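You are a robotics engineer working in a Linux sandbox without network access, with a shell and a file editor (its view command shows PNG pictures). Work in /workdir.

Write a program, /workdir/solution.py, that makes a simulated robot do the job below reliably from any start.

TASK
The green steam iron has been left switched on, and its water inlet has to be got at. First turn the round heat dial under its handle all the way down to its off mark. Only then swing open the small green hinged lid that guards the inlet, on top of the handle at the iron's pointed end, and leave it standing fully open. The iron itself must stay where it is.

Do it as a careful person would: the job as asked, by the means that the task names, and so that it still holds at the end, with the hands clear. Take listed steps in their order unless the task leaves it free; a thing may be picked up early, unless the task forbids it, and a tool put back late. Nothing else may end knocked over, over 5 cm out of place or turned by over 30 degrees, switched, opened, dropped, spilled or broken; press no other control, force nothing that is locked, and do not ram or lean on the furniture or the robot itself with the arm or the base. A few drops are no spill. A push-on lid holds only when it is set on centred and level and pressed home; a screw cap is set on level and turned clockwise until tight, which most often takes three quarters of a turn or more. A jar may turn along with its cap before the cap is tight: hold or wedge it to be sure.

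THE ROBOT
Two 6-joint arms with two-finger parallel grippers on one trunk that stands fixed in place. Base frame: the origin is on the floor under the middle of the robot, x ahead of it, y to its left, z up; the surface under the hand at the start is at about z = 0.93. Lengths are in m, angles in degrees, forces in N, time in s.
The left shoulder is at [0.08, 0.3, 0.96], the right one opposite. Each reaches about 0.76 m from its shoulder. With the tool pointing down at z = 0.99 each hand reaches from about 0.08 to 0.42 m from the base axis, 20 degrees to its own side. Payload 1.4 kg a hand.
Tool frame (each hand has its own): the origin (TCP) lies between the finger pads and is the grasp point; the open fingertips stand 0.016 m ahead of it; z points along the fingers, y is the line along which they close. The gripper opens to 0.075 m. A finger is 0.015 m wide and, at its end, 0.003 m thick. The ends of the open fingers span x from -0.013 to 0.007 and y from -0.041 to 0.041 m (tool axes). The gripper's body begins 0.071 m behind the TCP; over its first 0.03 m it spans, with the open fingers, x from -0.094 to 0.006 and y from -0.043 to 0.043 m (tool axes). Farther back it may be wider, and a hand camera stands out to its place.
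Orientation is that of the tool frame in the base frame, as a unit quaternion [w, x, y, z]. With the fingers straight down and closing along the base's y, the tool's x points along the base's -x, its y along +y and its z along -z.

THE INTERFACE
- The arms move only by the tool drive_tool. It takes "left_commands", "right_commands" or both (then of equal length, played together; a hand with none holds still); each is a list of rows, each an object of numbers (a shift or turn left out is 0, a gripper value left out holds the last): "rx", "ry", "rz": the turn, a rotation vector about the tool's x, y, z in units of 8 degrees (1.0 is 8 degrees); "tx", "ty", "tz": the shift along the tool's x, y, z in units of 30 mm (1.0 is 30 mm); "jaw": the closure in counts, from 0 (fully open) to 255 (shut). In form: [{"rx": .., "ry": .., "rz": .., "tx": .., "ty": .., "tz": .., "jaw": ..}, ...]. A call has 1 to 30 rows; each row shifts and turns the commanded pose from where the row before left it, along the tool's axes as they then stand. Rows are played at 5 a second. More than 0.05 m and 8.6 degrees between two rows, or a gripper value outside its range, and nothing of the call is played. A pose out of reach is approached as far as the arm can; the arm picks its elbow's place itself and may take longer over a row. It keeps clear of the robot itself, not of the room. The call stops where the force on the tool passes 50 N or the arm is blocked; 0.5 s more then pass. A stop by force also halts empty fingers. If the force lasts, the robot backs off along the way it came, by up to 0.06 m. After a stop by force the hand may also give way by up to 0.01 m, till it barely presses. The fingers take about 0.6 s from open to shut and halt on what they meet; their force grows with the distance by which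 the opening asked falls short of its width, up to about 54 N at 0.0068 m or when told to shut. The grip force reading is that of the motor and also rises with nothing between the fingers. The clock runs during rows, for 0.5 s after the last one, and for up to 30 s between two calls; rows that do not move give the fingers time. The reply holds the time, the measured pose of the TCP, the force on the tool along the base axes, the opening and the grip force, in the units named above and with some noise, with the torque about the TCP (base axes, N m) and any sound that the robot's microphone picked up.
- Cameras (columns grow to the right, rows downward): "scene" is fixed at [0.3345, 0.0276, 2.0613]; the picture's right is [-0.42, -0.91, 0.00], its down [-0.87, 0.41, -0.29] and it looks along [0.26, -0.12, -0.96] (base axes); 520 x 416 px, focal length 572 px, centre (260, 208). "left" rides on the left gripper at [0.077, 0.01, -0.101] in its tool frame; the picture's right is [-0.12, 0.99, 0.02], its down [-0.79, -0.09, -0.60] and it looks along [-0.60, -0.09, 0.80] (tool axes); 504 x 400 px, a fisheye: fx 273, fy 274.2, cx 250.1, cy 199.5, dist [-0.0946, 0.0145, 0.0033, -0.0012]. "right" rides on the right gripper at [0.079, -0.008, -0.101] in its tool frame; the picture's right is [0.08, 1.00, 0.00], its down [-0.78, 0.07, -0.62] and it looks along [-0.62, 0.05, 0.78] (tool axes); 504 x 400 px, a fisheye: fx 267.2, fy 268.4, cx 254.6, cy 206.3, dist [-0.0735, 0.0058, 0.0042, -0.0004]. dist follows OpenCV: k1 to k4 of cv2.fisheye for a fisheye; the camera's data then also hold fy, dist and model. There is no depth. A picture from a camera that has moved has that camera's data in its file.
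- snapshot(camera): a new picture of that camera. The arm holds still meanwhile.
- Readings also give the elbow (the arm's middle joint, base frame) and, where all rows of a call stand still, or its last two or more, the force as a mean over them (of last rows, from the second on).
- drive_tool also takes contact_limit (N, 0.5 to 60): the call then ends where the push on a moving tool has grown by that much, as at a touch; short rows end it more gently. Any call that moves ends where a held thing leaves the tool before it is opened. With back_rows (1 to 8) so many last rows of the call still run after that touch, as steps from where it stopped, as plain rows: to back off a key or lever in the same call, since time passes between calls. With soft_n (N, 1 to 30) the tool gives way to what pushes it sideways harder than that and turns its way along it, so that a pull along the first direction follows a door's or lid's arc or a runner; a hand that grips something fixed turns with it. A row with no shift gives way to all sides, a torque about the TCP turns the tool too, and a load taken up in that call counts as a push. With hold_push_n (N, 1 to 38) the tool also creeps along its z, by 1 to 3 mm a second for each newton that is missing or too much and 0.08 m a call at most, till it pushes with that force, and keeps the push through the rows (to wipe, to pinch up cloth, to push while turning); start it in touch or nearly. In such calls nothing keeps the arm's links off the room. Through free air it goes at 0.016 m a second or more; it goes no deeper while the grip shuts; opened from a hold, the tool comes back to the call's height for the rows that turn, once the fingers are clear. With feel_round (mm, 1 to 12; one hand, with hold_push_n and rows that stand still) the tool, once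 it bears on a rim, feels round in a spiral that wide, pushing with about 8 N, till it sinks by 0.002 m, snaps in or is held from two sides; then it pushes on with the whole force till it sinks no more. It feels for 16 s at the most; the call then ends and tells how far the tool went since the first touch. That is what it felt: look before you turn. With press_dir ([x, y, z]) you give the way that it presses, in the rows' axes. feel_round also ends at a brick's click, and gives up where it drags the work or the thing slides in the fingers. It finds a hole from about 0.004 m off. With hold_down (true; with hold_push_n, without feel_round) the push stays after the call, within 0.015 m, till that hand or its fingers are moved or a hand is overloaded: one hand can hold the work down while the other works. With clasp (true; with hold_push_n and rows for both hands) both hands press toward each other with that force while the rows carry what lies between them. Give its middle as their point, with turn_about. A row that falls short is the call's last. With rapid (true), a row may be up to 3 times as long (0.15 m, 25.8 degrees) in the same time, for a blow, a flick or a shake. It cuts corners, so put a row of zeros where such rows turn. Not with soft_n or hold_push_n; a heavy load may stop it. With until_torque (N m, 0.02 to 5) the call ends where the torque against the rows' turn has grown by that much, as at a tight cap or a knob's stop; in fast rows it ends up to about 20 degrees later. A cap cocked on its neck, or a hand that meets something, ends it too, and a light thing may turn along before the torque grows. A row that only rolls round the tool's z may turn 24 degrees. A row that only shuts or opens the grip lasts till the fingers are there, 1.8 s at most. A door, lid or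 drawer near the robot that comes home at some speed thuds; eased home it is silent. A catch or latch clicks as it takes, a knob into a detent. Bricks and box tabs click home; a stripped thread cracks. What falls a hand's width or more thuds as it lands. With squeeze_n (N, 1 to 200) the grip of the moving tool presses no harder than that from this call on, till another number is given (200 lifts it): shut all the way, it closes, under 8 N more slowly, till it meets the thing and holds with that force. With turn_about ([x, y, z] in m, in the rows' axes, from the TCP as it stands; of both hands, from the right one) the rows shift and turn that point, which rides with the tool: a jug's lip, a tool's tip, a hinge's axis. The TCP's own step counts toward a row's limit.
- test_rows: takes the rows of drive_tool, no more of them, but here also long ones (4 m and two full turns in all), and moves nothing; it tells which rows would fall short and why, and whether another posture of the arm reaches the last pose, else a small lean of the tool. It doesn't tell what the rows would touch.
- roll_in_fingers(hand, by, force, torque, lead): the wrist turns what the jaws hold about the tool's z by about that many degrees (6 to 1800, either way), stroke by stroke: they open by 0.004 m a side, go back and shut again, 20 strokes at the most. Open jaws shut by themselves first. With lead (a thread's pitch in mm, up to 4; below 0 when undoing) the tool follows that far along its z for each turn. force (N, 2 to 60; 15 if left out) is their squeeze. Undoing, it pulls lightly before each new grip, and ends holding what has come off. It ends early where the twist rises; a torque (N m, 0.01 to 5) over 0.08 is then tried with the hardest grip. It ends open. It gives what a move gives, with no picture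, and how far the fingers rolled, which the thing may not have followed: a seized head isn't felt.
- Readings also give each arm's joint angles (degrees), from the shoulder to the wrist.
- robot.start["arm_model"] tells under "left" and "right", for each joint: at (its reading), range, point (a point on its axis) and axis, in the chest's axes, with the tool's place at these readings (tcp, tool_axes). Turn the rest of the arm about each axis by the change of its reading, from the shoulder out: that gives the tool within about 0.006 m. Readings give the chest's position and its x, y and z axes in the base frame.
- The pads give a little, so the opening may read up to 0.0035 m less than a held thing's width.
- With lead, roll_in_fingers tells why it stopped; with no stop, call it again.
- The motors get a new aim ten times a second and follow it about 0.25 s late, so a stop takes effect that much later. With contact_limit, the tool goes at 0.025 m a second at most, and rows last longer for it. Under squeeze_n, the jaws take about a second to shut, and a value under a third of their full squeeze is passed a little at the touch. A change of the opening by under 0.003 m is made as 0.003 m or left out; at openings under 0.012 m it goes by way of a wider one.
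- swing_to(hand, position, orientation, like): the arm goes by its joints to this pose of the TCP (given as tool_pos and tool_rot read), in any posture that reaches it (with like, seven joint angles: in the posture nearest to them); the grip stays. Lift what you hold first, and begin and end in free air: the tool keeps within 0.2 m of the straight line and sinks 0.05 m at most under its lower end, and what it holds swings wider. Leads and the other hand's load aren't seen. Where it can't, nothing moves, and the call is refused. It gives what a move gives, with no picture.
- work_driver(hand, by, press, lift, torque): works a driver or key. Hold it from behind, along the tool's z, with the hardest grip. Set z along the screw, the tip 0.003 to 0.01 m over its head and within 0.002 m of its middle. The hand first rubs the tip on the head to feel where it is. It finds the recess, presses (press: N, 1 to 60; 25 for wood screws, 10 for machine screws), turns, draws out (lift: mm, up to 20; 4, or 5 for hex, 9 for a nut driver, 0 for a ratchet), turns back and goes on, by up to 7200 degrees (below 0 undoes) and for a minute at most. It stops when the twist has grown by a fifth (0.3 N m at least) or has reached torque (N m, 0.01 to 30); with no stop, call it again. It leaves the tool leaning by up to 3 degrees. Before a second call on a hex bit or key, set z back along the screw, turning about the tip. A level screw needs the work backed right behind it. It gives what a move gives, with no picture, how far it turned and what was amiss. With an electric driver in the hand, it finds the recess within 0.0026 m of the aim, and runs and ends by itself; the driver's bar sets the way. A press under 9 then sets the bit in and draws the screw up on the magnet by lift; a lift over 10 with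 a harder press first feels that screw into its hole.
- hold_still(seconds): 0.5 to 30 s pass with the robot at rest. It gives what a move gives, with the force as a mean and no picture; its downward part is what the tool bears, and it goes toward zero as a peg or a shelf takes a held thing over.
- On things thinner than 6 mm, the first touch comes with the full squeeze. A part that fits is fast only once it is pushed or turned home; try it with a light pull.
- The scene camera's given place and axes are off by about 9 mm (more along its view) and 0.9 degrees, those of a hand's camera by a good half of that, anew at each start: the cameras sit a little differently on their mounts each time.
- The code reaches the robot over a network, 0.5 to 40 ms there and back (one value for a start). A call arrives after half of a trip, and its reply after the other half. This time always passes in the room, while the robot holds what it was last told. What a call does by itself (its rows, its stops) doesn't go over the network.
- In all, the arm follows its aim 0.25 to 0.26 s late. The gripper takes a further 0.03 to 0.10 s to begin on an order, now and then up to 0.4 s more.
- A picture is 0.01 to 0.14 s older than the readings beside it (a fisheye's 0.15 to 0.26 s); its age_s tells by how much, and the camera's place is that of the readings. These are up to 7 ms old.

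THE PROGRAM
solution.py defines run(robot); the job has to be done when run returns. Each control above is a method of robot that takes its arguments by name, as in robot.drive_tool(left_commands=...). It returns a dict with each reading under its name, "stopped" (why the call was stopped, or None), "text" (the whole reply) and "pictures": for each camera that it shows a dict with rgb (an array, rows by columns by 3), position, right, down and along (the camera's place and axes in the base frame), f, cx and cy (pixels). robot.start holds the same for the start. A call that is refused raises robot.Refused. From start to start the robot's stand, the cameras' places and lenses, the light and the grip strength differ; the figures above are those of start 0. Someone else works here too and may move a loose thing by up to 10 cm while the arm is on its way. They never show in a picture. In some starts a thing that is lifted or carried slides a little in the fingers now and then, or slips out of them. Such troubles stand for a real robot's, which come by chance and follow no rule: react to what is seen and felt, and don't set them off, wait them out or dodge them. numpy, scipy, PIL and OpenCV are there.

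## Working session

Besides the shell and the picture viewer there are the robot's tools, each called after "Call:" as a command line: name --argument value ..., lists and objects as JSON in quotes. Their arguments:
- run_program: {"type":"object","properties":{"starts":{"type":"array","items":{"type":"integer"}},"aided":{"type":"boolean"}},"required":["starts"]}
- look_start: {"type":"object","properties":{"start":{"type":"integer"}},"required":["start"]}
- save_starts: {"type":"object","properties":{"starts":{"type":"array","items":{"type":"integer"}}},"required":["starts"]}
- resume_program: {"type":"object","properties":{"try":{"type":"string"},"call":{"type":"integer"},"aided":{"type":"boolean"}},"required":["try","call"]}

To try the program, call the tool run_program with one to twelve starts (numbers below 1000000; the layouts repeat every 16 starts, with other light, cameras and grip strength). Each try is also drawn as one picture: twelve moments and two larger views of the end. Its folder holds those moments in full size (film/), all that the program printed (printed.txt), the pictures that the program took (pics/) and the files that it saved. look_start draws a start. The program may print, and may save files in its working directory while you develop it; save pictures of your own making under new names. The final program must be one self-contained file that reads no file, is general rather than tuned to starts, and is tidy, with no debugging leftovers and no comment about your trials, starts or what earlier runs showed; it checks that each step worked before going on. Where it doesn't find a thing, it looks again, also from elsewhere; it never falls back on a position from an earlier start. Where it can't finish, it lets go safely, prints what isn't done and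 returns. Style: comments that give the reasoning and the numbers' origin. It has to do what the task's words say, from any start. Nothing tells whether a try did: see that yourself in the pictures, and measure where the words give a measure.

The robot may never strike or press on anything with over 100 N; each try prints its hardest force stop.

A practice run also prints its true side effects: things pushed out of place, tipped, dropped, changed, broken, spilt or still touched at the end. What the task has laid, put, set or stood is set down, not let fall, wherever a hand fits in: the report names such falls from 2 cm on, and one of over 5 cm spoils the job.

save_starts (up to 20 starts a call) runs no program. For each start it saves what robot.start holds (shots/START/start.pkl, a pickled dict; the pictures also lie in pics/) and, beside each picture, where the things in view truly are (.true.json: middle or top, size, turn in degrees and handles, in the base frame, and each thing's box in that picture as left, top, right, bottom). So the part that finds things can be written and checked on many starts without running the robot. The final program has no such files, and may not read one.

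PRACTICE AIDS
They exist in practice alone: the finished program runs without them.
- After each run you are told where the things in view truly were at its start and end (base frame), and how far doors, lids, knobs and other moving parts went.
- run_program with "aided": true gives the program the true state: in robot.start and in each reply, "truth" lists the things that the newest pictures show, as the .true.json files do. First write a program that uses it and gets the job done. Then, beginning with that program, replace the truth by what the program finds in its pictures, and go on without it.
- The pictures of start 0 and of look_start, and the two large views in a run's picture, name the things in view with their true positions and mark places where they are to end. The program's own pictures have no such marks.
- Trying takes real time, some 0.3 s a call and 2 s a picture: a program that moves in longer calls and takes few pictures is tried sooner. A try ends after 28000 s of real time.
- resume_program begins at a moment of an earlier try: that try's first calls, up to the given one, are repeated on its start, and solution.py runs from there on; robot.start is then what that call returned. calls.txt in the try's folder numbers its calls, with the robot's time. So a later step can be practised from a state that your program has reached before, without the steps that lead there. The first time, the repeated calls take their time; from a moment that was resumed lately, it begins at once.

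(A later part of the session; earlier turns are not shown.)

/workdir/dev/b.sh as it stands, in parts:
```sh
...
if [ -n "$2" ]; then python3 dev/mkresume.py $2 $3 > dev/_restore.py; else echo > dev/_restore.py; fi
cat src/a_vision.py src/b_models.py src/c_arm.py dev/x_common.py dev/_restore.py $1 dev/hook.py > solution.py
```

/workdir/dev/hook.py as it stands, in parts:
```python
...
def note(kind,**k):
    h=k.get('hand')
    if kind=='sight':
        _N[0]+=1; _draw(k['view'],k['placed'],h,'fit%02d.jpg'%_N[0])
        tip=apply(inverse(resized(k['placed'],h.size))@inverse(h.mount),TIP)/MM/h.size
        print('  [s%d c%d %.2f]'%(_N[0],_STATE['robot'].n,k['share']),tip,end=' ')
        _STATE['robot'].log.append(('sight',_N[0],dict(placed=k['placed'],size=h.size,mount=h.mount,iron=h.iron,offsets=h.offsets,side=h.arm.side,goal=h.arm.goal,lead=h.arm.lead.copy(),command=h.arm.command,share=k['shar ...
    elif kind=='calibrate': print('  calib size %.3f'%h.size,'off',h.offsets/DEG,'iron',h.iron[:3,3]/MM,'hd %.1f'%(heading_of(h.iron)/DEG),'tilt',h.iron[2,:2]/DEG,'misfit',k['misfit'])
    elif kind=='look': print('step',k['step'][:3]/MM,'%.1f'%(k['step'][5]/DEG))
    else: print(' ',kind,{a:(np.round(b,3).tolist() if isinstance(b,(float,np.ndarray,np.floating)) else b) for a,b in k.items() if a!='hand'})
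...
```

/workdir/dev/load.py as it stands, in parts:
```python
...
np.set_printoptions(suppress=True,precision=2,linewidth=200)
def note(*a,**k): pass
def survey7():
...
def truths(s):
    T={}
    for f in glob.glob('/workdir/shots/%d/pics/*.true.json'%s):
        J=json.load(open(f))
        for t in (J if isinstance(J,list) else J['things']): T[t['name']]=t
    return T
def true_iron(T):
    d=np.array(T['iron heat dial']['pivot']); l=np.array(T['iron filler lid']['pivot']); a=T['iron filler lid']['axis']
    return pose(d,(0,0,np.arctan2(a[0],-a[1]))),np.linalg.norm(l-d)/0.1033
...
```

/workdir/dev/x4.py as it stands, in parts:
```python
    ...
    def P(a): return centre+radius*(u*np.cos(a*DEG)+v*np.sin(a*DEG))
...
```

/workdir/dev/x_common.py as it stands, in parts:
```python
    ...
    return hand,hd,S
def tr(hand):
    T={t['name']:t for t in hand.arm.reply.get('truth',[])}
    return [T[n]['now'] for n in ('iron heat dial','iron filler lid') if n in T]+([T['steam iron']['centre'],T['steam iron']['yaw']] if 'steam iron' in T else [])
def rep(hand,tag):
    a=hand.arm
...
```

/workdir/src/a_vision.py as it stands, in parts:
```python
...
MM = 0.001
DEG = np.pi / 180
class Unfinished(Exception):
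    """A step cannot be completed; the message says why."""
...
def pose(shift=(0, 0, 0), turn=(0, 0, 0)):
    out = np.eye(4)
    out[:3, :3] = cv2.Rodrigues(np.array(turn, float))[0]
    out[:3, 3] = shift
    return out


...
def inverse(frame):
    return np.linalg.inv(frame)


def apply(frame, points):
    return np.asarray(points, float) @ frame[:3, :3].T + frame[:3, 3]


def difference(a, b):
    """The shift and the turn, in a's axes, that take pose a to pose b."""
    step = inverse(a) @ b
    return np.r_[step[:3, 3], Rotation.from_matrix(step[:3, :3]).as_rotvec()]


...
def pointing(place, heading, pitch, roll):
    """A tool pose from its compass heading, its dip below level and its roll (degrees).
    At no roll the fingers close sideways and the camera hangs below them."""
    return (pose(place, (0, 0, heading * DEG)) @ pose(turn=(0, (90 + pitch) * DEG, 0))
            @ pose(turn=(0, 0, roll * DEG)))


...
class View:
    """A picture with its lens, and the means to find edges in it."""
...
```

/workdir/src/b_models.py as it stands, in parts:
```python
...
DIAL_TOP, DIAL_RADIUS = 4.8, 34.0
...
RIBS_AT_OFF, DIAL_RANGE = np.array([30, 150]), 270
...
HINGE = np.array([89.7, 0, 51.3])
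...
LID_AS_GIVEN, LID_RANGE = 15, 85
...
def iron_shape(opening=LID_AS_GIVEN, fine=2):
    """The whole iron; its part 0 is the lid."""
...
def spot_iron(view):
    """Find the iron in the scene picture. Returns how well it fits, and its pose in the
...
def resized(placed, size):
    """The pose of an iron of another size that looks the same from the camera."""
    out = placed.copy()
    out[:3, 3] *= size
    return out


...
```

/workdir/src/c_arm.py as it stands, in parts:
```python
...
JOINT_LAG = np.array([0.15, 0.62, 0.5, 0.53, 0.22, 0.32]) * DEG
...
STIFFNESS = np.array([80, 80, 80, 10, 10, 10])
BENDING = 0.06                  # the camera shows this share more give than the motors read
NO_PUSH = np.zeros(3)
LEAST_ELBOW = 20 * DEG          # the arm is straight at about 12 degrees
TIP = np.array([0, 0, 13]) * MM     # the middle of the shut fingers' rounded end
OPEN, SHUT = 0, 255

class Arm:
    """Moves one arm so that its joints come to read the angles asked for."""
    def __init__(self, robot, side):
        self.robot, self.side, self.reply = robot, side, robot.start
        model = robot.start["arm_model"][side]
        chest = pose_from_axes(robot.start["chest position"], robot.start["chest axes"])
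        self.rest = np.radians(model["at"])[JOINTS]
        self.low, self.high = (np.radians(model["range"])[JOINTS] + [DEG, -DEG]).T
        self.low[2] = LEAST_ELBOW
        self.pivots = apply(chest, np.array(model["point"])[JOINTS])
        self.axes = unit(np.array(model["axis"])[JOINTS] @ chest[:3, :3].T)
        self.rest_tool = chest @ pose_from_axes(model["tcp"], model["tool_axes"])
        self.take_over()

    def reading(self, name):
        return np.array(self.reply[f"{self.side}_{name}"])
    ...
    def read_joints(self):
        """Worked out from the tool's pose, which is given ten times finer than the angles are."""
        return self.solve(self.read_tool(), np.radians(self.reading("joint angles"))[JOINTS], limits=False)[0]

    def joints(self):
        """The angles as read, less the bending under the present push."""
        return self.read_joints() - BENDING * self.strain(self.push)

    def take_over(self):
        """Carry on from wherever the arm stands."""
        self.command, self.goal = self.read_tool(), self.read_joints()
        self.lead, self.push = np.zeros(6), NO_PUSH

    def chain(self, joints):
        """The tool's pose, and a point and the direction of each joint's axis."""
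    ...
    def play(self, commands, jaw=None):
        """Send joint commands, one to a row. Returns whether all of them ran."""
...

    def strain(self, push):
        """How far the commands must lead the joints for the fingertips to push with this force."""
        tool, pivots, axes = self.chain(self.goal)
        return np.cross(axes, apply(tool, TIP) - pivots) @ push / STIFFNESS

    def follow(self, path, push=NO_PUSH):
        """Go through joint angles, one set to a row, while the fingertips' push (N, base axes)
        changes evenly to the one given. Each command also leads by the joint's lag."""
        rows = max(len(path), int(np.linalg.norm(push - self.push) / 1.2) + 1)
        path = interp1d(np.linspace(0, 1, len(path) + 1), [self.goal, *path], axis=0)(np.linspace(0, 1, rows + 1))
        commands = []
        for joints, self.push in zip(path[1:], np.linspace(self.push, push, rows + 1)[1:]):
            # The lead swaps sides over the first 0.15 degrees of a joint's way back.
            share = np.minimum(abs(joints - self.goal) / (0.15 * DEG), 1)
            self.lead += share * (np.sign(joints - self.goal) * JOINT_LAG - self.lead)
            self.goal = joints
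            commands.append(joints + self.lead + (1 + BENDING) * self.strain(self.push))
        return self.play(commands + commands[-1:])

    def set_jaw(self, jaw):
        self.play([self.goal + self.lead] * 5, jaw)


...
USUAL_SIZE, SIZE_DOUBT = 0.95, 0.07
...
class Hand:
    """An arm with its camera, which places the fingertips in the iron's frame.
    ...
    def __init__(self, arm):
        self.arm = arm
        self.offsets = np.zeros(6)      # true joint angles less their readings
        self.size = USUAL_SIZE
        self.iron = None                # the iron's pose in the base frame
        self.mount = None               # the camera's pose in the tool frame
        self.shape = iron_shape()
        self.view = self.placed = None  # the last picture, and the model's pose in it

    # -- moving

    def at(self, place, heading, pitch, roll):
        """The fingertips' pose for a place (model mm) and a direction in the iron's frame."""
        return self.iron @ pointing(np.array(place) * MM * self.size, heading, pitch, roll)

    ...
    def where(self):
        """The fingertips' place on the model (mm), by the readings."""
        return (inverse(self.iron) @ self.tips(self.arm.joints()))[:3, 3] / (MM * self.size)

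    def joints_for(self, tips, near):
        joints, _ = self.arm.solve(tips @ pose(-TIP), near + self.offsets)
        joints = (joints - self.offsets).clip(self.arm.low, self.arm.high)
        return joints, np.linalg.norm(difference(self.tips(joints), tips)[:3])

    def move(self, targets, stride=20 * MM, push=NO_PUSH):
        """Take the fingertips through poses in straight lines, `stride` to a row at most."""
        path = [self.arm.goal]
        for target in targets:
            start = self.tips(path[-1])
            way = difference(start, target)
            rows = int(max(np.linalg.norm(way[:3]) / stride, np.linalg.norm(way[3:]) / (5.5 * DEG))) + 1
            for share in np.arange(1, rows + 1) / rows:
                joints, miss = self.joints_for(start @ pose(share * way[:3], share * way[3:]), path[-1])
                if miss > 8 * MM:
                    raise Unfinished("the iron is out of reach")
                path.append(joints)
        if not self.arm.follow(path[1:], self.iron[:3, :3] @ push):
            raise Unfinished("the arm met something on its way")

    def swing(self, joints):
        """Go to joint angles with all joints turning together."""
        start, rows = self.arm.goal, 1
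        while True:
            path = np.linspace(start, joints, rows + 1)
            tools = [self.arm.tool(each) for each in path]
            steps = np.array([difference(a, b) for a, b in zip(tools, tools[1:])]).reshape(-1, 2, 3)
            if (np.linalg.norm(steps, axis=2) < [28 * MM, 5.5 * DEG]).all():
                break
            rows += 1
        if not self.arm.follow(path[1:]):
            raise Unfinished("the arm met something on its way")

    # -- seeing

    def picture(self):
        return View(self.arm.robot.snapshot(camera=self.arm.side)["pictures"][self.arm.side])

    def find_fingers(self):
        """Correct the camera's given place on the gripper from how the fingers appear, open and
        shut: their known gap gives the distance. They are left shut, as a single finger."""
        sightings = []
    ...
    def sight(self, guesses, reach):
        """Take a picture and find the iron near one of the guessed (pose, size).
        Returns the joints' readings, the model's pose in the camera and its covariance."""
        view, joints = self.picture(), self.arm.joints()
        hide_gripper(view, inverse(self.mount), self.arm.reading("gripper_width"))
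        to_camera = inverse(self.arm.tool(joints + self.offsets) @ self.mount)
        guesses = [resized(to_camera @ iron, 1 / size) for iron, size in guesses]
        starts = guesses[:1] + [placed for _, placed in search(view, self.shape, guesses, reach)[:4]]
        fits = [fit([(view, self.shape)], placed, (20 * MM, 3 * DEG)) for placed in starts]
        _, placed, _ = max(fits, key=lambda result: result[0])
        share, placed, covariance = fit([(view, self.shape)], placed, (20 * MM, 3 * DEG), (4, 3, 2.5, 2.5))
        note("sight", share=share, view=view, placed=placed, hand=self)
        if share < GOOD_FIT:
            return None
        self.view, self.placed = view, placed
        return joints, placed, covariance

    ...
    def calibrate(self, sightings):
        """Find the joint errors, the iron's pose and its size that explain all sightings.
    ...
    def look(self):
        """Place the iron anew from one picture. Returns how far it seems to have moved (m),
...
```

```bash
cd /workdir && python3 - <<'E'
s=open('src/c_arm.py').read()
s=s.replace('''BENDING = 0.06                  # the camera shows this share more give than the motors read
''','''# The camera shows give that the motors don't read: a share of the springs' strain, and some
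# play in the two joints that gravity doesn't load.
BENDING, PLAY = 0.06, np.array([0.13, 0, 0, 0, 0.1, 0]) * DEG
''')
s=s.replace('''        self.take_over()

    def reading''','''        self.sag = np.zeros(6)      # how far the joints hang off their commands on the whole
        self.take_over()

    def reading''')
s=s.replace('''        """The angles as read, less the bending under the present push."""
        return self.read_joints() - BENDING * self.strain(self.push)
''','''        return self.read_joints() - self.give()

    def learn_sag(self):
        """To be called after a move in free air."""
        self.sag += 0.35 * np.clip(self.goal - self.joints(), -JOINT_LAG, JOINT_LAG)
''')
a=s.index('    def strain('); b=s.index('    def follow(')
s=s[:a]+'''    def strain(self):
        """How far the commands must lead the joints for the fingertips to give their push."""
        tool, pivots, axes = self.chain(self.goal)
        return np.cross(axes, apply(tool, TIP) - pivots) @ self.push / STIFFNESS

    def give(self):
        return BENDING * self.strain() + PLAY * np.clip((self.lead + self.strain()) / JOINT_LAG, -1, 1)

    def aim(self):
        """The command that holds the joints at their goal."""
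        return self.goal + self.sag + self.lead + self.strain() + self.give()

'''+s[b:]
s=s.replace("commands.append(joints + self.lead + (1 + BENDING) * self.strain(self.push))","commands.append(self.aim())")
s=s.replace("return self.play(commands + commands[-1:])","return self.play(commands + 2 * commands[-1:])      # time to come to rest")
s=s.replace("self.play([self.goal + self.lead] * 5, jaw)","self.play([self.aim()] * 5, jaw)")
s=s.replace('''    def move(self''','''    def reaching(self, tips):
        """Like joints_for, but found from a typical outstretched posture."""
        x, y, _ = tips[:3, 3] - self.arm.pivots[0]
        return self.joints_for(tips, np.r_[np.arctan2(y, x) * self.arm.axes[0, 2], OUTSTRETCHED])

    def outwards(self):
        """The heading from the shoulder to the iron, in the iron's frame (degrees)."""
        x, y, _ = -apply(inverse(self.iron), self.arm.pivots[0])
        return np.arctan2(y, x) / DEG

    def move(self''')
s=s.replace("OPEN, SHUT = 0, 255","OUTSTRETCHED = np.array([30, 95, -20, 90, 0]) * DEG     # all joints but the first\nOPEN, SHUT = 0, 255")
s=s.replace('''        self.view = self.placed = None  # the last picture, and the model's pose in it
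''','''        self.view = self.placed = None  # the last picture, and the model's pose in it
        self.raised = None              # joint angles with the hand lifted near the trunk
''')
s=s.replace('''        view, joints = self.picture(), self.arm.joints()
''','''        view, joints = self.picture(), self.arm.joints()
        self.arm.learn_sag()
''')
open('src/c_arm.py','w').write(s.rstrip()+'\n\n\n')
s=open('src/b_models.py').read(); open('src/b_models.py','w').write(s.rstrip()+'\n\n\n')
E
cat > src/d_job.py <<'E'
# ---------------------------------------------------------------------------
# Getting to the iron
# ---------------------------------------------------------------------------

# Places are mm in the iron's frame, where the robot is on the side of negative y. A posture is
# the heading, pitch and roll of the fingers there. At a roll of 90 they lie flat, their straight
# edge and the camera towards the iron's heel.
FLAT = 90
TRAVEL_HEIGHT = 0.2     # m over the dial; the tallest thing on the table, a jug, reaches 0.09
LOOKOUTS = [(0, -190, 170), (-70, -170, 150), (50, -220, 200)]
MOVED = 12 * MM         # looks at an iron that stands still agree to about 5 mm


def raise_hand(hand):
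    """Lift the hand straight up off its starting place, which may be below the table's edge."""
    arm, tips = hand.arm, hand.tips(hand.arm.goal)[:3, 3]
    heading = arm.goal[0] * arm.axes[0, 2] / DEG
    pitch, path = 90, [arm.goal]
    for z in np.linspace(tips[2], max(hand.iron[2, 3] + TRAVEL_HEIGHT, tips[2] + 0.06), 7)[1:]:
        # The wrist cannot point straight down from high up, so the fingers tip outwards.
        for pitch in range(pitch - 5, -30, -5):
            joints, miss = hand.joints_for(pointing((*tips[:2], z), heading, pitch, 0), path[-1])
            if miss < 3 * MM:
                break
        path.append(joints)
    hand.swing(path[1:])
    hand.raised = path[-1]


def lookout(hand, number=0):
    return hand.at(LOOKOUTS[number], hand.outwards(), 42, 0)


def survey(hand, guesses, posture):
    """Find the iron with the hand's camera, and measure it from places that differ in distance,
    bearing and roll, which is what parts its size from the errors of the joints."""
    for number in range(len(LOOKOUTS)):
        hand.swing([hand.reaching(lookout(hand, number))[0]])
        sighting = (hand.mount is not None or hand.find_fingers()) and hand.sight(guesses, 70)
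        if sighting:
            break
    else:
        raise Unfinished("the hand's camera doesn't find the iron")
    sightings, out = [sighting], hand.outwards()
    hand.calibrate(sightings)
    side = np.sign(out - 90)
    for place, turned in (((-60 * side, -130, 130), (out + 8 * side, 35, 0)),
                          ((40 * side, -140, 120), (out - 8 * side, 32, FLAT / 2)), (DIAL_VIEWS[0], posture)):
        hand.move([hand.at(place, *turned)])
        sighting = hand.sight([(hand.iron @ pose((0, y * MM, 0)), hand.size) for y in (0, -15, 15)], 40)
        if not sighting or hand.calibrate(sightings + [sighting]) > 8:
            raise Unfinished("the iron isn't where it was seen before")
        sightings.append(sighting)


def go_and_look(hand, place, posture, stride=20 * MM):
    hand.move([hand.at(place, *posture)], stride)
    shift = hand.look()
    if shift is None or shift > MOVED:
        raise Unfinished("the iron isn't where it was seen before")


def read(hand, scores, angles, sure, places, posture):
    """Read the dial's or the lid's angle from one place after another, until a picture is clear."""
    for place in places:
        go_and_look(hand, place, posture)
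        score = scores(hand.view, hand.placed, angles)
        note("read", angle=angles[score.argmax()], score=score.max(), truth=tr(hand)[:2])
        if score.max() > sure:
            return angles[score.argmax()]
    raise Unfinished("no picture shows clearly how it stands")


def stroke(hand, posture, path, ways, press, rise, most):
    """Push the fingertips along a path (a point to each mm) until they stand at a stop near its end.

    The arm is too soft to do that by position alone, so a push along `ways` is added. It grows by
    up to `rise` N a step, to `most` N, while the fingertips lag, and halves when they run ahead, as
    out of a detent. `press` is a steady force besides. Returns whether the stop was felt."""
    def progress():
        distances = np.linalg.norm(path - hand.where(), axis=1)
        return distances.argmin(), distances.min()

    (here, _), force, stalls = progress(), 0, 0
    for _ in range(45):
        before, goal = here, min(here + 4, len(path) - 1)
        hand.move([hand.at(path[goal], *posture)], 2 * MM, press + force * ways[goal])
        here, astray = progress()
        note("step", hand=hand, force=force, here=here, n=len(path), astray=astray)
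        if astray > 10 or here == len(path) - 1:
            return False    # slipped off
        stalls = stalls + 1 if here <= before and (here > len(path) - 16 or force == most) else 0
        if stalls == 2:
            return force < most
        lag = goal - here
        force = force / 2 if lag < -3 else np.clip(force + rise * lag / 4, 0, most)
    return False


# ---------------------------------------------------------------------------
# The two steps
# ---------------------------------------------------------------------------

DIAL_VIEWS = [(35, -70, 60), (45, -110, 90), (25, -60, 35), (60, -80, 45)]
# Steeper than 25 degrees the fingers would meet the handle, flatter than 18 their wedge would lie
# on the rim; beyond these headings the gripper or the camera would meet the handle's posts.
DIAL_POSTURES = [(heading, pitch, FLAT) for pitch in (23, 21, 19) for heading in (95, 101, 86, 78, 70)]
DIAL_SPAN = [(-24, 12, 7), (5, -26, 7)]


def dial_setting(hand, posture):
    # Both ribs together score about 0.28, one alone at most 0.15.
    return read(hand, dial_scores, np.arange(-12, DIAL_RANGE + 12, 1.5), 0.22, DIAL_VIEWS, posture)


def push_rib(hand, posture, setting):
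    """The dial is too flat, and too close under the handle, to be gripped and turned. So the shut
    fingers are set on its face behind a rib, and push that clockwise, round the heel's side."""
    radius, behind, height = 26, 17, DIAL_TOP + 3    # the tips' middle trails the rib by 17 degrees
    rib = max(angle for angle in RIBS_AT_OFF + min(setting, DIAL_RANGE) if angle <= 300)
    angles = np.arange(rib + behind + 23, RIBS_AT_OFF[1] + behind - 20, -1 / radius / DEG) * DEG
    path = np.c_[radius * np.cos(angles), radius * np.sin(angles), np.full(len(angles), height)]
    ways = np.c_[np.sin(angles - behind * DEG), -np.cos(angles - behind * DEG), 0 * angles]
    # Pressing down keeps the tips from riding over the rib, and the iron from sliding.
    press = np.array([0, 0, -10])
    try:
        # Come in from the pointed end's side: the cord may hang over the handle further back.
        hand.move([hand.at((35, -55, 25), *posture), hand.at((24, -30, 19), *posture)], 10 * MM)
        go_and_look(hand, path[0] + (0, 0, 10), posture, 6 * MM)
        hand.move([hand.at(path[0] - (0, 0, 2), *posture)], 3 * MM)
        hand.move([hand.at(path[0], *posture)], 3 * MM, press)
        return stroke(hand, posture, path, ways, press, 0.8, 9)
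    finally:
        # Let off where the tips stand and lift them, so that they don't drag the dial back.
        x, y, _ = hand.where()
        hand.move([hand.at((x, y, height), *posture)], 3 * MM)
        hand.move([hand.at((x, y - 2, 17), *posture)], 3 * MM)
        hand.move([hand.at((x + 15, -45, 20), *posture), hand.at((25, -65, 30), *posture)], 8 * MM)


def turn_dial_off(hand, posture):
    setting = dial_setting(hand, posture)
    for _ in range(5):
        felt_stop = push_rib(hand, posture, setting)
        setting = dial_setting(hand, posture)
        # The pictures are good to about 3 degrees.
        if setting <= (5 if felt_stop else 1.5):
            return
    raise Unfinished(f"it still stands {setting:.0f} degrees from off")


LID_VIEWS = [(120, -65, 55), (120, -95, 75), (115, -50, 40), (110, -70, 95)]
# Nearly level, so that the wedge fits under the lid, and from the heel's side, which keeps the
# gripper away from whatever stands beyond the iron's point.
LID_POSTURES = [(heading, pitch, FLAT) for pitch in (15, 9) for heading in (70, 78, 62, 86, 95)]
LID_SPAN = [(146, 0, 25), (115, 2, 75)]


def lid_opening(hand, posture):
    # The right opening scores about 0.7, the others below 0.45.
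    opening = read(hand, lid_scores, np.arange(-4, LID_RANGE + 10, 1.5), 0.5, LID_VIEWS, posture)
    hand.shape = iron_shape(opening)
    return opening


def push_lid(hand, posture, opening):
    """Slide the fingers' straight edge up the iron's nose, under the lid's lip, and swing it up."""
    # The edge is 6 mm from the tips' middle. Seen from the hinge it stands at the lid's opening
    # less 48 degrees; it moves in from the lip as the gap widens.
    centre, below = HINGE + (6, -3, 0), 48
    angles = np.arange(max(opening - below - 20, -28), LID_RANGE - below + 18, 1 / 31 / DEG)
    radius, angles = np.interp(angles, (-28, 0), (39, 31)), angles * DEG
    path = centre + np.c_[radius * np.cos(angles), 0 * angles, radius * np.sin(angles)]
    ways = np.c_[-np.sin(angles + 12 * DEG), 0 * angles, np.cos(angles + 12 * DEG)]
    try:
        hand.move([hand.at((146, -45, 36), *posture)], 12 * MM)
        go_and_look(hand, (147, -4, 33), posture, 8 * MM)
        # Rather too low than too high: the nose guides the edge up into the gap.
        aim = np.array([142, -4, 26.0])
        for _ in range(3):
            hand.move([hand.at(aim, *posture)], 3 * MM)
            note("step", hand=hand)
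            if hand.where()[2] < 30:
                break
            aim[2] -= 4
        hand.move([hand.at(aim - (6, 0, -1), *posture), hand.at(path[0], *posture)], 3 * MM)
        return stroke(hand, posture, path, ways, NO_PUSH, 0.5, 5)
    finally:
        # Leave along the hinge's axis, which can neither shut nor strain the lid.
        x, y, z = hand.where()
        hand.move([hand.at((x + 2, y, z), *posture)], 3 * MM)
        hand.move([hand.at((x + 6, -55, z), *posture)], 8 * MM)


def open_lid(hand, posture):
    opening = lid_opening(hand, posture)
    for _ in range(4):
        felt_stop = push_lid(hand, posture, opening)
        opening = lid_opening(hand, posture)
        if opening >= LID_RANGE - (5 if felt_stop else 1.5):
            return
    raise Unfinished(f"it stands only {opening:.0f} degrees open")


# ---------------------------------------------------------------------------
# The job
# ---------------------------------------------------------------------------

def posture_for(hand, postures, span):
    """The first of the postures in which the hand gets to these places, with some reach to spare."""
    for posture in postures:
        reached = [hand.reaching(hand.at(place, *posture)) for place in span]
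        if all(miss < 0.5 * MM and joints[2] > LEAST_ELBOW + 12 * DEG for joints, miss in reached):
            return posture
    return None


class Job:
    def __init__(self, robot):
        self.robot = robot
        self.hands = [Hand(Arm(robot, side)) for side in ("right", "left")]
        self.busy = None        # the hand that is out at the iron
        self.guesses = []       # poses and sizes of the iron that agree with the scene picture

    def find_iron(self):
        scene = View(self.robot.snapshot(camera="scene")["pictures"]["scene"])
        share, placed = spot_iron(scene)
        note("scene", share=share)
        if placed is None:
            raise Unfinished("the scene camera doesn't show the iron")
        # The tilts stand for the hand's own error, which isn't known yet.
        self.guesses = [(scene.frame @ resized(placed, size) @ pose(turn=(0, tilt * DEG, 0)), size)
                        for size in USUAL_SIZE + np.array([0, -0.1, -0.05, 0.05, 0.1]) for tilt in (0, -4, 4)]
        for hand in self.hands:
            hand.iron, hand.size = self.guesses[0]
        lid = apply(self.guesses[0][0], HINGE * MM)
        self.hands.sort(key=lambda hand: np.linalg.norm(hand.arm.pivots[0] - lid))

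    def withdraw(self):
        """Take the busy hand up and back to the trunk."""
        hand, self.busy = self.busy, None
        if hand is not None and hand.raised is not None:
            hand.swing([hand.reaching(lookout(hand))[0], hand.raised])

    def hand_for(self, postures, span):
        """Bring out a hand that reaches. Only its own survey tells that for sure."""
        if self.busy is not None and posture_for(self.busy, postures, span):
            return self.busy
        self.withdraw()
        self.find_iron()
        for hand in self.hands:
            if np.linalg.norm(hand.iron[:3, 3] - hand.arm.pivots[0]) < 0.85:
                self.busy = hand
                if hand.raised is None:
                    raise_hand(hand)
                survey(hand, self.guesses, (np.clip(hand.outwards(), 80, 100), 23, FLAT))
                if posture_for(hand, postures, span):
                    return hand
                self.withdraw()
        raise Unfinished("neither arm reaches it")

    def carry_out(self, step, postures, span):
        """Do a step; after a mishap, draw back and start from a new search for the iron."""
        for tries_left in (2, 1, 0):
            try:
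                hand = self.hand_for(postures, span)
                note("posture", side=hand.arm.side, posture=posture_for(hand, postures, span))
                return step(hand, posture_for(hand, postures, span))
            except Unfinished as trouble:
                note("TROUBLE", why=str(trouble))
                if not tries_left:
                    raise
                self.withdraw()


def run(robot):
    job, undone = Job(robot), "The dial isn't off, so the lid was left alone"
    try:
        job.carry_out(turn_dial_off, DIAL_POSTURES, DIAL_SPAN)
        undone = "The dial is off, but the lid isn't fully open"
        job.carry_out(open_lid, LID_POSTURES, LID_SPAN)
        print("The dial is off and the lid stands fully open.")
    except (Unfinished, robot.Refused) as trouble:
        print(f"{undone}: {trouble}.")
    try:
        job.withdraw()
    except (Unfinished, robot.Refused) as trouble:
        print(f"The hand isn't drawn right back: {trouble}.")
E
python3 - <<'E'
s=open('src/c_arm.py').read()
a=s.index('    def swing('); b=s.index('    # -- seeing')
s=s[:a]+'''    def swing(self, stations):
        """Go through sets of joint angles, with all joints turning together."""
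        path = [self.arm.goal]
        for joints in stations:
            tools = [self.arm.tool(each) for each in np.linspace(path[-1], joints, 21)]
            steps = np.array([difference(a, b) for a, b in zip(tools, tools[1:])]).reshape(-1, 2, 3)
            rows = int(20 * (np.linalg.norm(steps, axis=2) / [26 * MM, 5 * DEG]).max()) + 1
            path.extend(np.linspace(path[-1], joints, rows + 1)[1:])
        if not self.arm.follow(path[1:]):
            raise Unfinished("the arm met something on its way")

'''+s[b:]
open('src/c_arm.py','w').write(s)
s=open('dev/hook.py').read()
s=s.replace("    elif kind=='look'","""    elif kind=='step': print('   ',*(['f %.1f %d/%d off %.0f'%(k['force'],k['here'],k['n'],k['astray'])] if 'force' in k else []),h.where(),'F',h.arm.reading('wrist_force')@h.iron[:3,:3],*tr(h))
    elif kind=='look'""")
s=s.replace("def note(","""def tr(hand):
    T={t['name']:t for t in hand.arm.reply.get('truth') or []}
    return [T[n]['now'] for n in ('iron heat dial','iron filler lid') if n in T]+[T[n]['pivot'] for n in ('iron heat dial',) if n in T]
def note(""")
open('dev/hook.py','w').write(s)
E
cat > dev/t_paths.py <<'E'
# offline check of lift and swing paths
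exec(open('dev/load.py').read())
class R: pass
for s in range(16):
  for side in ('right','left'):
    r=R(); r.start=pickle.load(open('shots/%d/start.pkl'%s,'rb')); T=truths(s); I,sc=true_iron(T)
    h=Hand(Arm(r,side)); h.iron=I; h.size=sc; P=[]
    if np.linalg.norm(I[:3,3]-h.arm.pivots[0])>.85: continue
    def follow(path,push=0): P.extend(path); h.arm.goal=path[-1]; return True
    h.arm.follow=follow; t0=h.tips(h.arm.goal)[:3,3]
    raise_hand(h); A=np.array([h.tips(q)[:3,3] for q in P]); n=len(P)
    q,m=h.reaching(lookout(h)); h.swing([q]); B=np.array([h.tips(q)[:3,3] for q in P[n:]]); C=np.array([apply(h.arm.tool(q),(.09,0,-.105)) for q in P[n:]])
    print(s,side[0],t0,'drift %.0f'%(np.linalg.norm(A[:,:2]-t0[:2],axis=1).max()/MM),'raised',np.round(h.raised/DEG),'miss %.0f'%(m/MM),'min z tip %.0f cam %.0f'%((B[:,2].min()-I[2,3])/MM,(C[:,2].min()-I[2,3])/MM),posture_for(h,DIAL_POSTURES,DIAL_SPAN),posture_for(h,LID_POSTURES,LID_SPAN))
E
python3 dev/t_paths.py
```

```text
0 r [ 0.23 -0.46  1.02] drift 1 raised [-47. -19.  72.  83.  82.  -8.] miss 121 min z tip 53 cam 116 (95, 23, 90) (70, 15, 90)
0 l [0.31 0.3  1.02] drift 2 raised [ -0. -19.  72.  81.  90.  -0.] miss 151 min z tip 25 cam 97 (86, 23, 90) None
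1 r [ 0.4  -0.3   0.87] drift 1 raised [-0.  2. 71. 77. 90.  0.] miss 0 min z tip 156 cam 168 (95, 23, 90) (70, 15, 90)
1 l [0.4  0.3  0.87] drift 1 raised [ 1.  3. 70. 77. 90.  0.] miss 0 min z tip 156 cam 168 (95, 23, 90) (70, 15, 90)
2 r [ 0.3  -0.3   0.87] drift 2 raised [  1. -18.  76.  82.  90.   0.] miss 120 min z tip 55 cam 119 (95, 23, 90) (70, 15, 90)
2 l [0.31 0.3  0.87] drift 1 raised [  1. -18.  76.  82.  90.   0.] miss 182 min z tip -0 cam 85 (78, 23, 90) None
3 r [ 0.24 -0.46  1.02] drift 2 raised [-45. -14.  72.  87.  85.  -7.] miss 0 min z tip 165 cam 177 (95, 23, 90) (70, 15, 90)
3 l [0.3  0.3  1.02] drift 0 raised [ -0. -14.  72.  86.  90.  -0.] miss 0 min z tip 165 cam 177 (86, 23, 90) None
4 r [ 0.31 -0.3   0.87] drift 1 raised [  0. -20.  97.  72.  90.   0.] miss 0 min z tip 151 cam 163 (95, 23, 90) (70, 15, 90)
4 l [0.39 0.3  0.88] drift 0 raised [ 0. -2. 83. 69. 90.  0.] miss 0 min z tip 151 cam 163 (95, 23, 90) (70, 15, 90)
5 r [ 0.31 -0.3   0.87] drift 1 raised [ -0. -18.  93.  75.  90.   0.] miss 0 min z tip 154 cam 166 (95, 23, 90) (70, 15, 90)
5 l [0.4  0.3  0.87] drift 1 raised [-0.  0. 78. 72. 90.  0.] miss 0 min z tip 154 cam 166 (95, 23, 90) (70, 15, 90)
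6 r [ 0.24 -0.46  1.02] drift 1 raised [-46. -15.  69.  87.  84.  -7.] miss 0 min z tip 167 cam 179 (95, 23, 90) (70, 15, 90)
6 l [0.31 0.3  1.02] drift 0 raised [ -0. -15.  69.  86.  90.  -0.] miss 175 min z tip 1 cam 81 (78, 23, 90) None
7 r [ 0.4  -0.3   0.87] drift 1 raised [-0.  3. 50. 82. 90. -0.] miss 0 min z tip 171 cam 183 (95, 23, 90) (70, 15, 90)
8 r [ 0.24 -0.46  1.02] drift 2 raised [-44. -14.  72.  87.  85.  -7.] miss 0 min z tip 165 cam 177 (95, 23, 90) (70, 15, 90)
8 l [0.3  0.3  1.02] drift 0 raised [  1. -14.  72.  87.  90.   0.] miss 153 min z tip 27 cam 107 (78, 23, 90) None
9 r [ 0.3  -0.3   0.87] drift 1 raised [ -1. -20.  96.  74.  90.  -0.] miss 0 min z tip 151 cam 163 (95, 23, 90) (70, 15, 90)
9 l [0.4  0.3  0.87] drift 0 raised [-0. -1. 81. 70. 90.  0.] miss 0 min z tip 151 cam 163 (95, 23, 90) (62, 15, 90)
10 r [ 0.31 -0.3   0.87] drift 1 raised [ -1. -16.  87.  79.  90.  -0.] miss 0 min z tip 156 cam 168 (95, 23, 90) (70, 15, 90)
10 l [0.4  0.3  0.87] drift 1 raised [ 0.  3. 71. 77. 90. -0.] miss 0 min z tip 156 cam 168 (70, 23, 90) None
11 r [ 0.24 -0.46  1.02] drift 3 raised [-47. -19.  72.  82.  82.  -8.] miss 228 min z tip -46 cam 44 (95, 21, 90) (70, 15, 90)
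11 l [0.3  0.3  1.02] drift 1 raised [ -1. -19.  72.  82.  90.  -0.] miss 119 min z tip 56 cam 119 (95, 23, 90) (62, 9, 90)
12 r [ 0.4  -0.3   0.87] drift 1 raised [-0.  2. 74. 75. 90.  0.] miss 0 min z tip 155 cam 167 (95, 23, 90) (70, 15, 90)
12 l [0.4  0.3  0.87] drift 1 raised [ 1.  2. 73. 75. 90.  0.] miss 0 min z tip 155 cam 167 (95, 23, 90) (70, 15, 90)
13 r [ 0.29 -0.38  0.87] drift 1 raised [-20. -14.  68.  86.  87.  -4.] miss 189 min z tip -12 cam 72 (95, 23, 90) (70, 15, 90)
13 l [0.24 0.46 1.02] drift 1 raised [-46. -15.  68.  87.  84.  -8.] miss 140 min z tip 35 cam 105 (86, 23, 90) None
14 r [ 0.24 -0.46  1.02] drift 2 raised [-46. -17.  74.  84.  84.  -8.] miss 120 min z tip 54 cam 118 (95, 23, 90) (70, 15, 90)
14 l [0.31 0.3  1.02] drift 0 raised [  0. -17.  74.  83.  90.   0.] miss 0 min z tip 166 cam 178 (95, 23, 90) (70, 15, 90)
15 r [ 0.24 -0.46  1.02] drift 1 raised [-46. -17.  67.  85.  83.  -7.] miss 190 min z tip -14 cam 65 (95, 23, 90) (70, 15, 90)
15 l [0.31 0.3  1.02] drift 2 raised [ -0. -16.  67.  84.  90.  -0.] miss 163 min z tip 11 cam 83 (86, 23, 90) None
```

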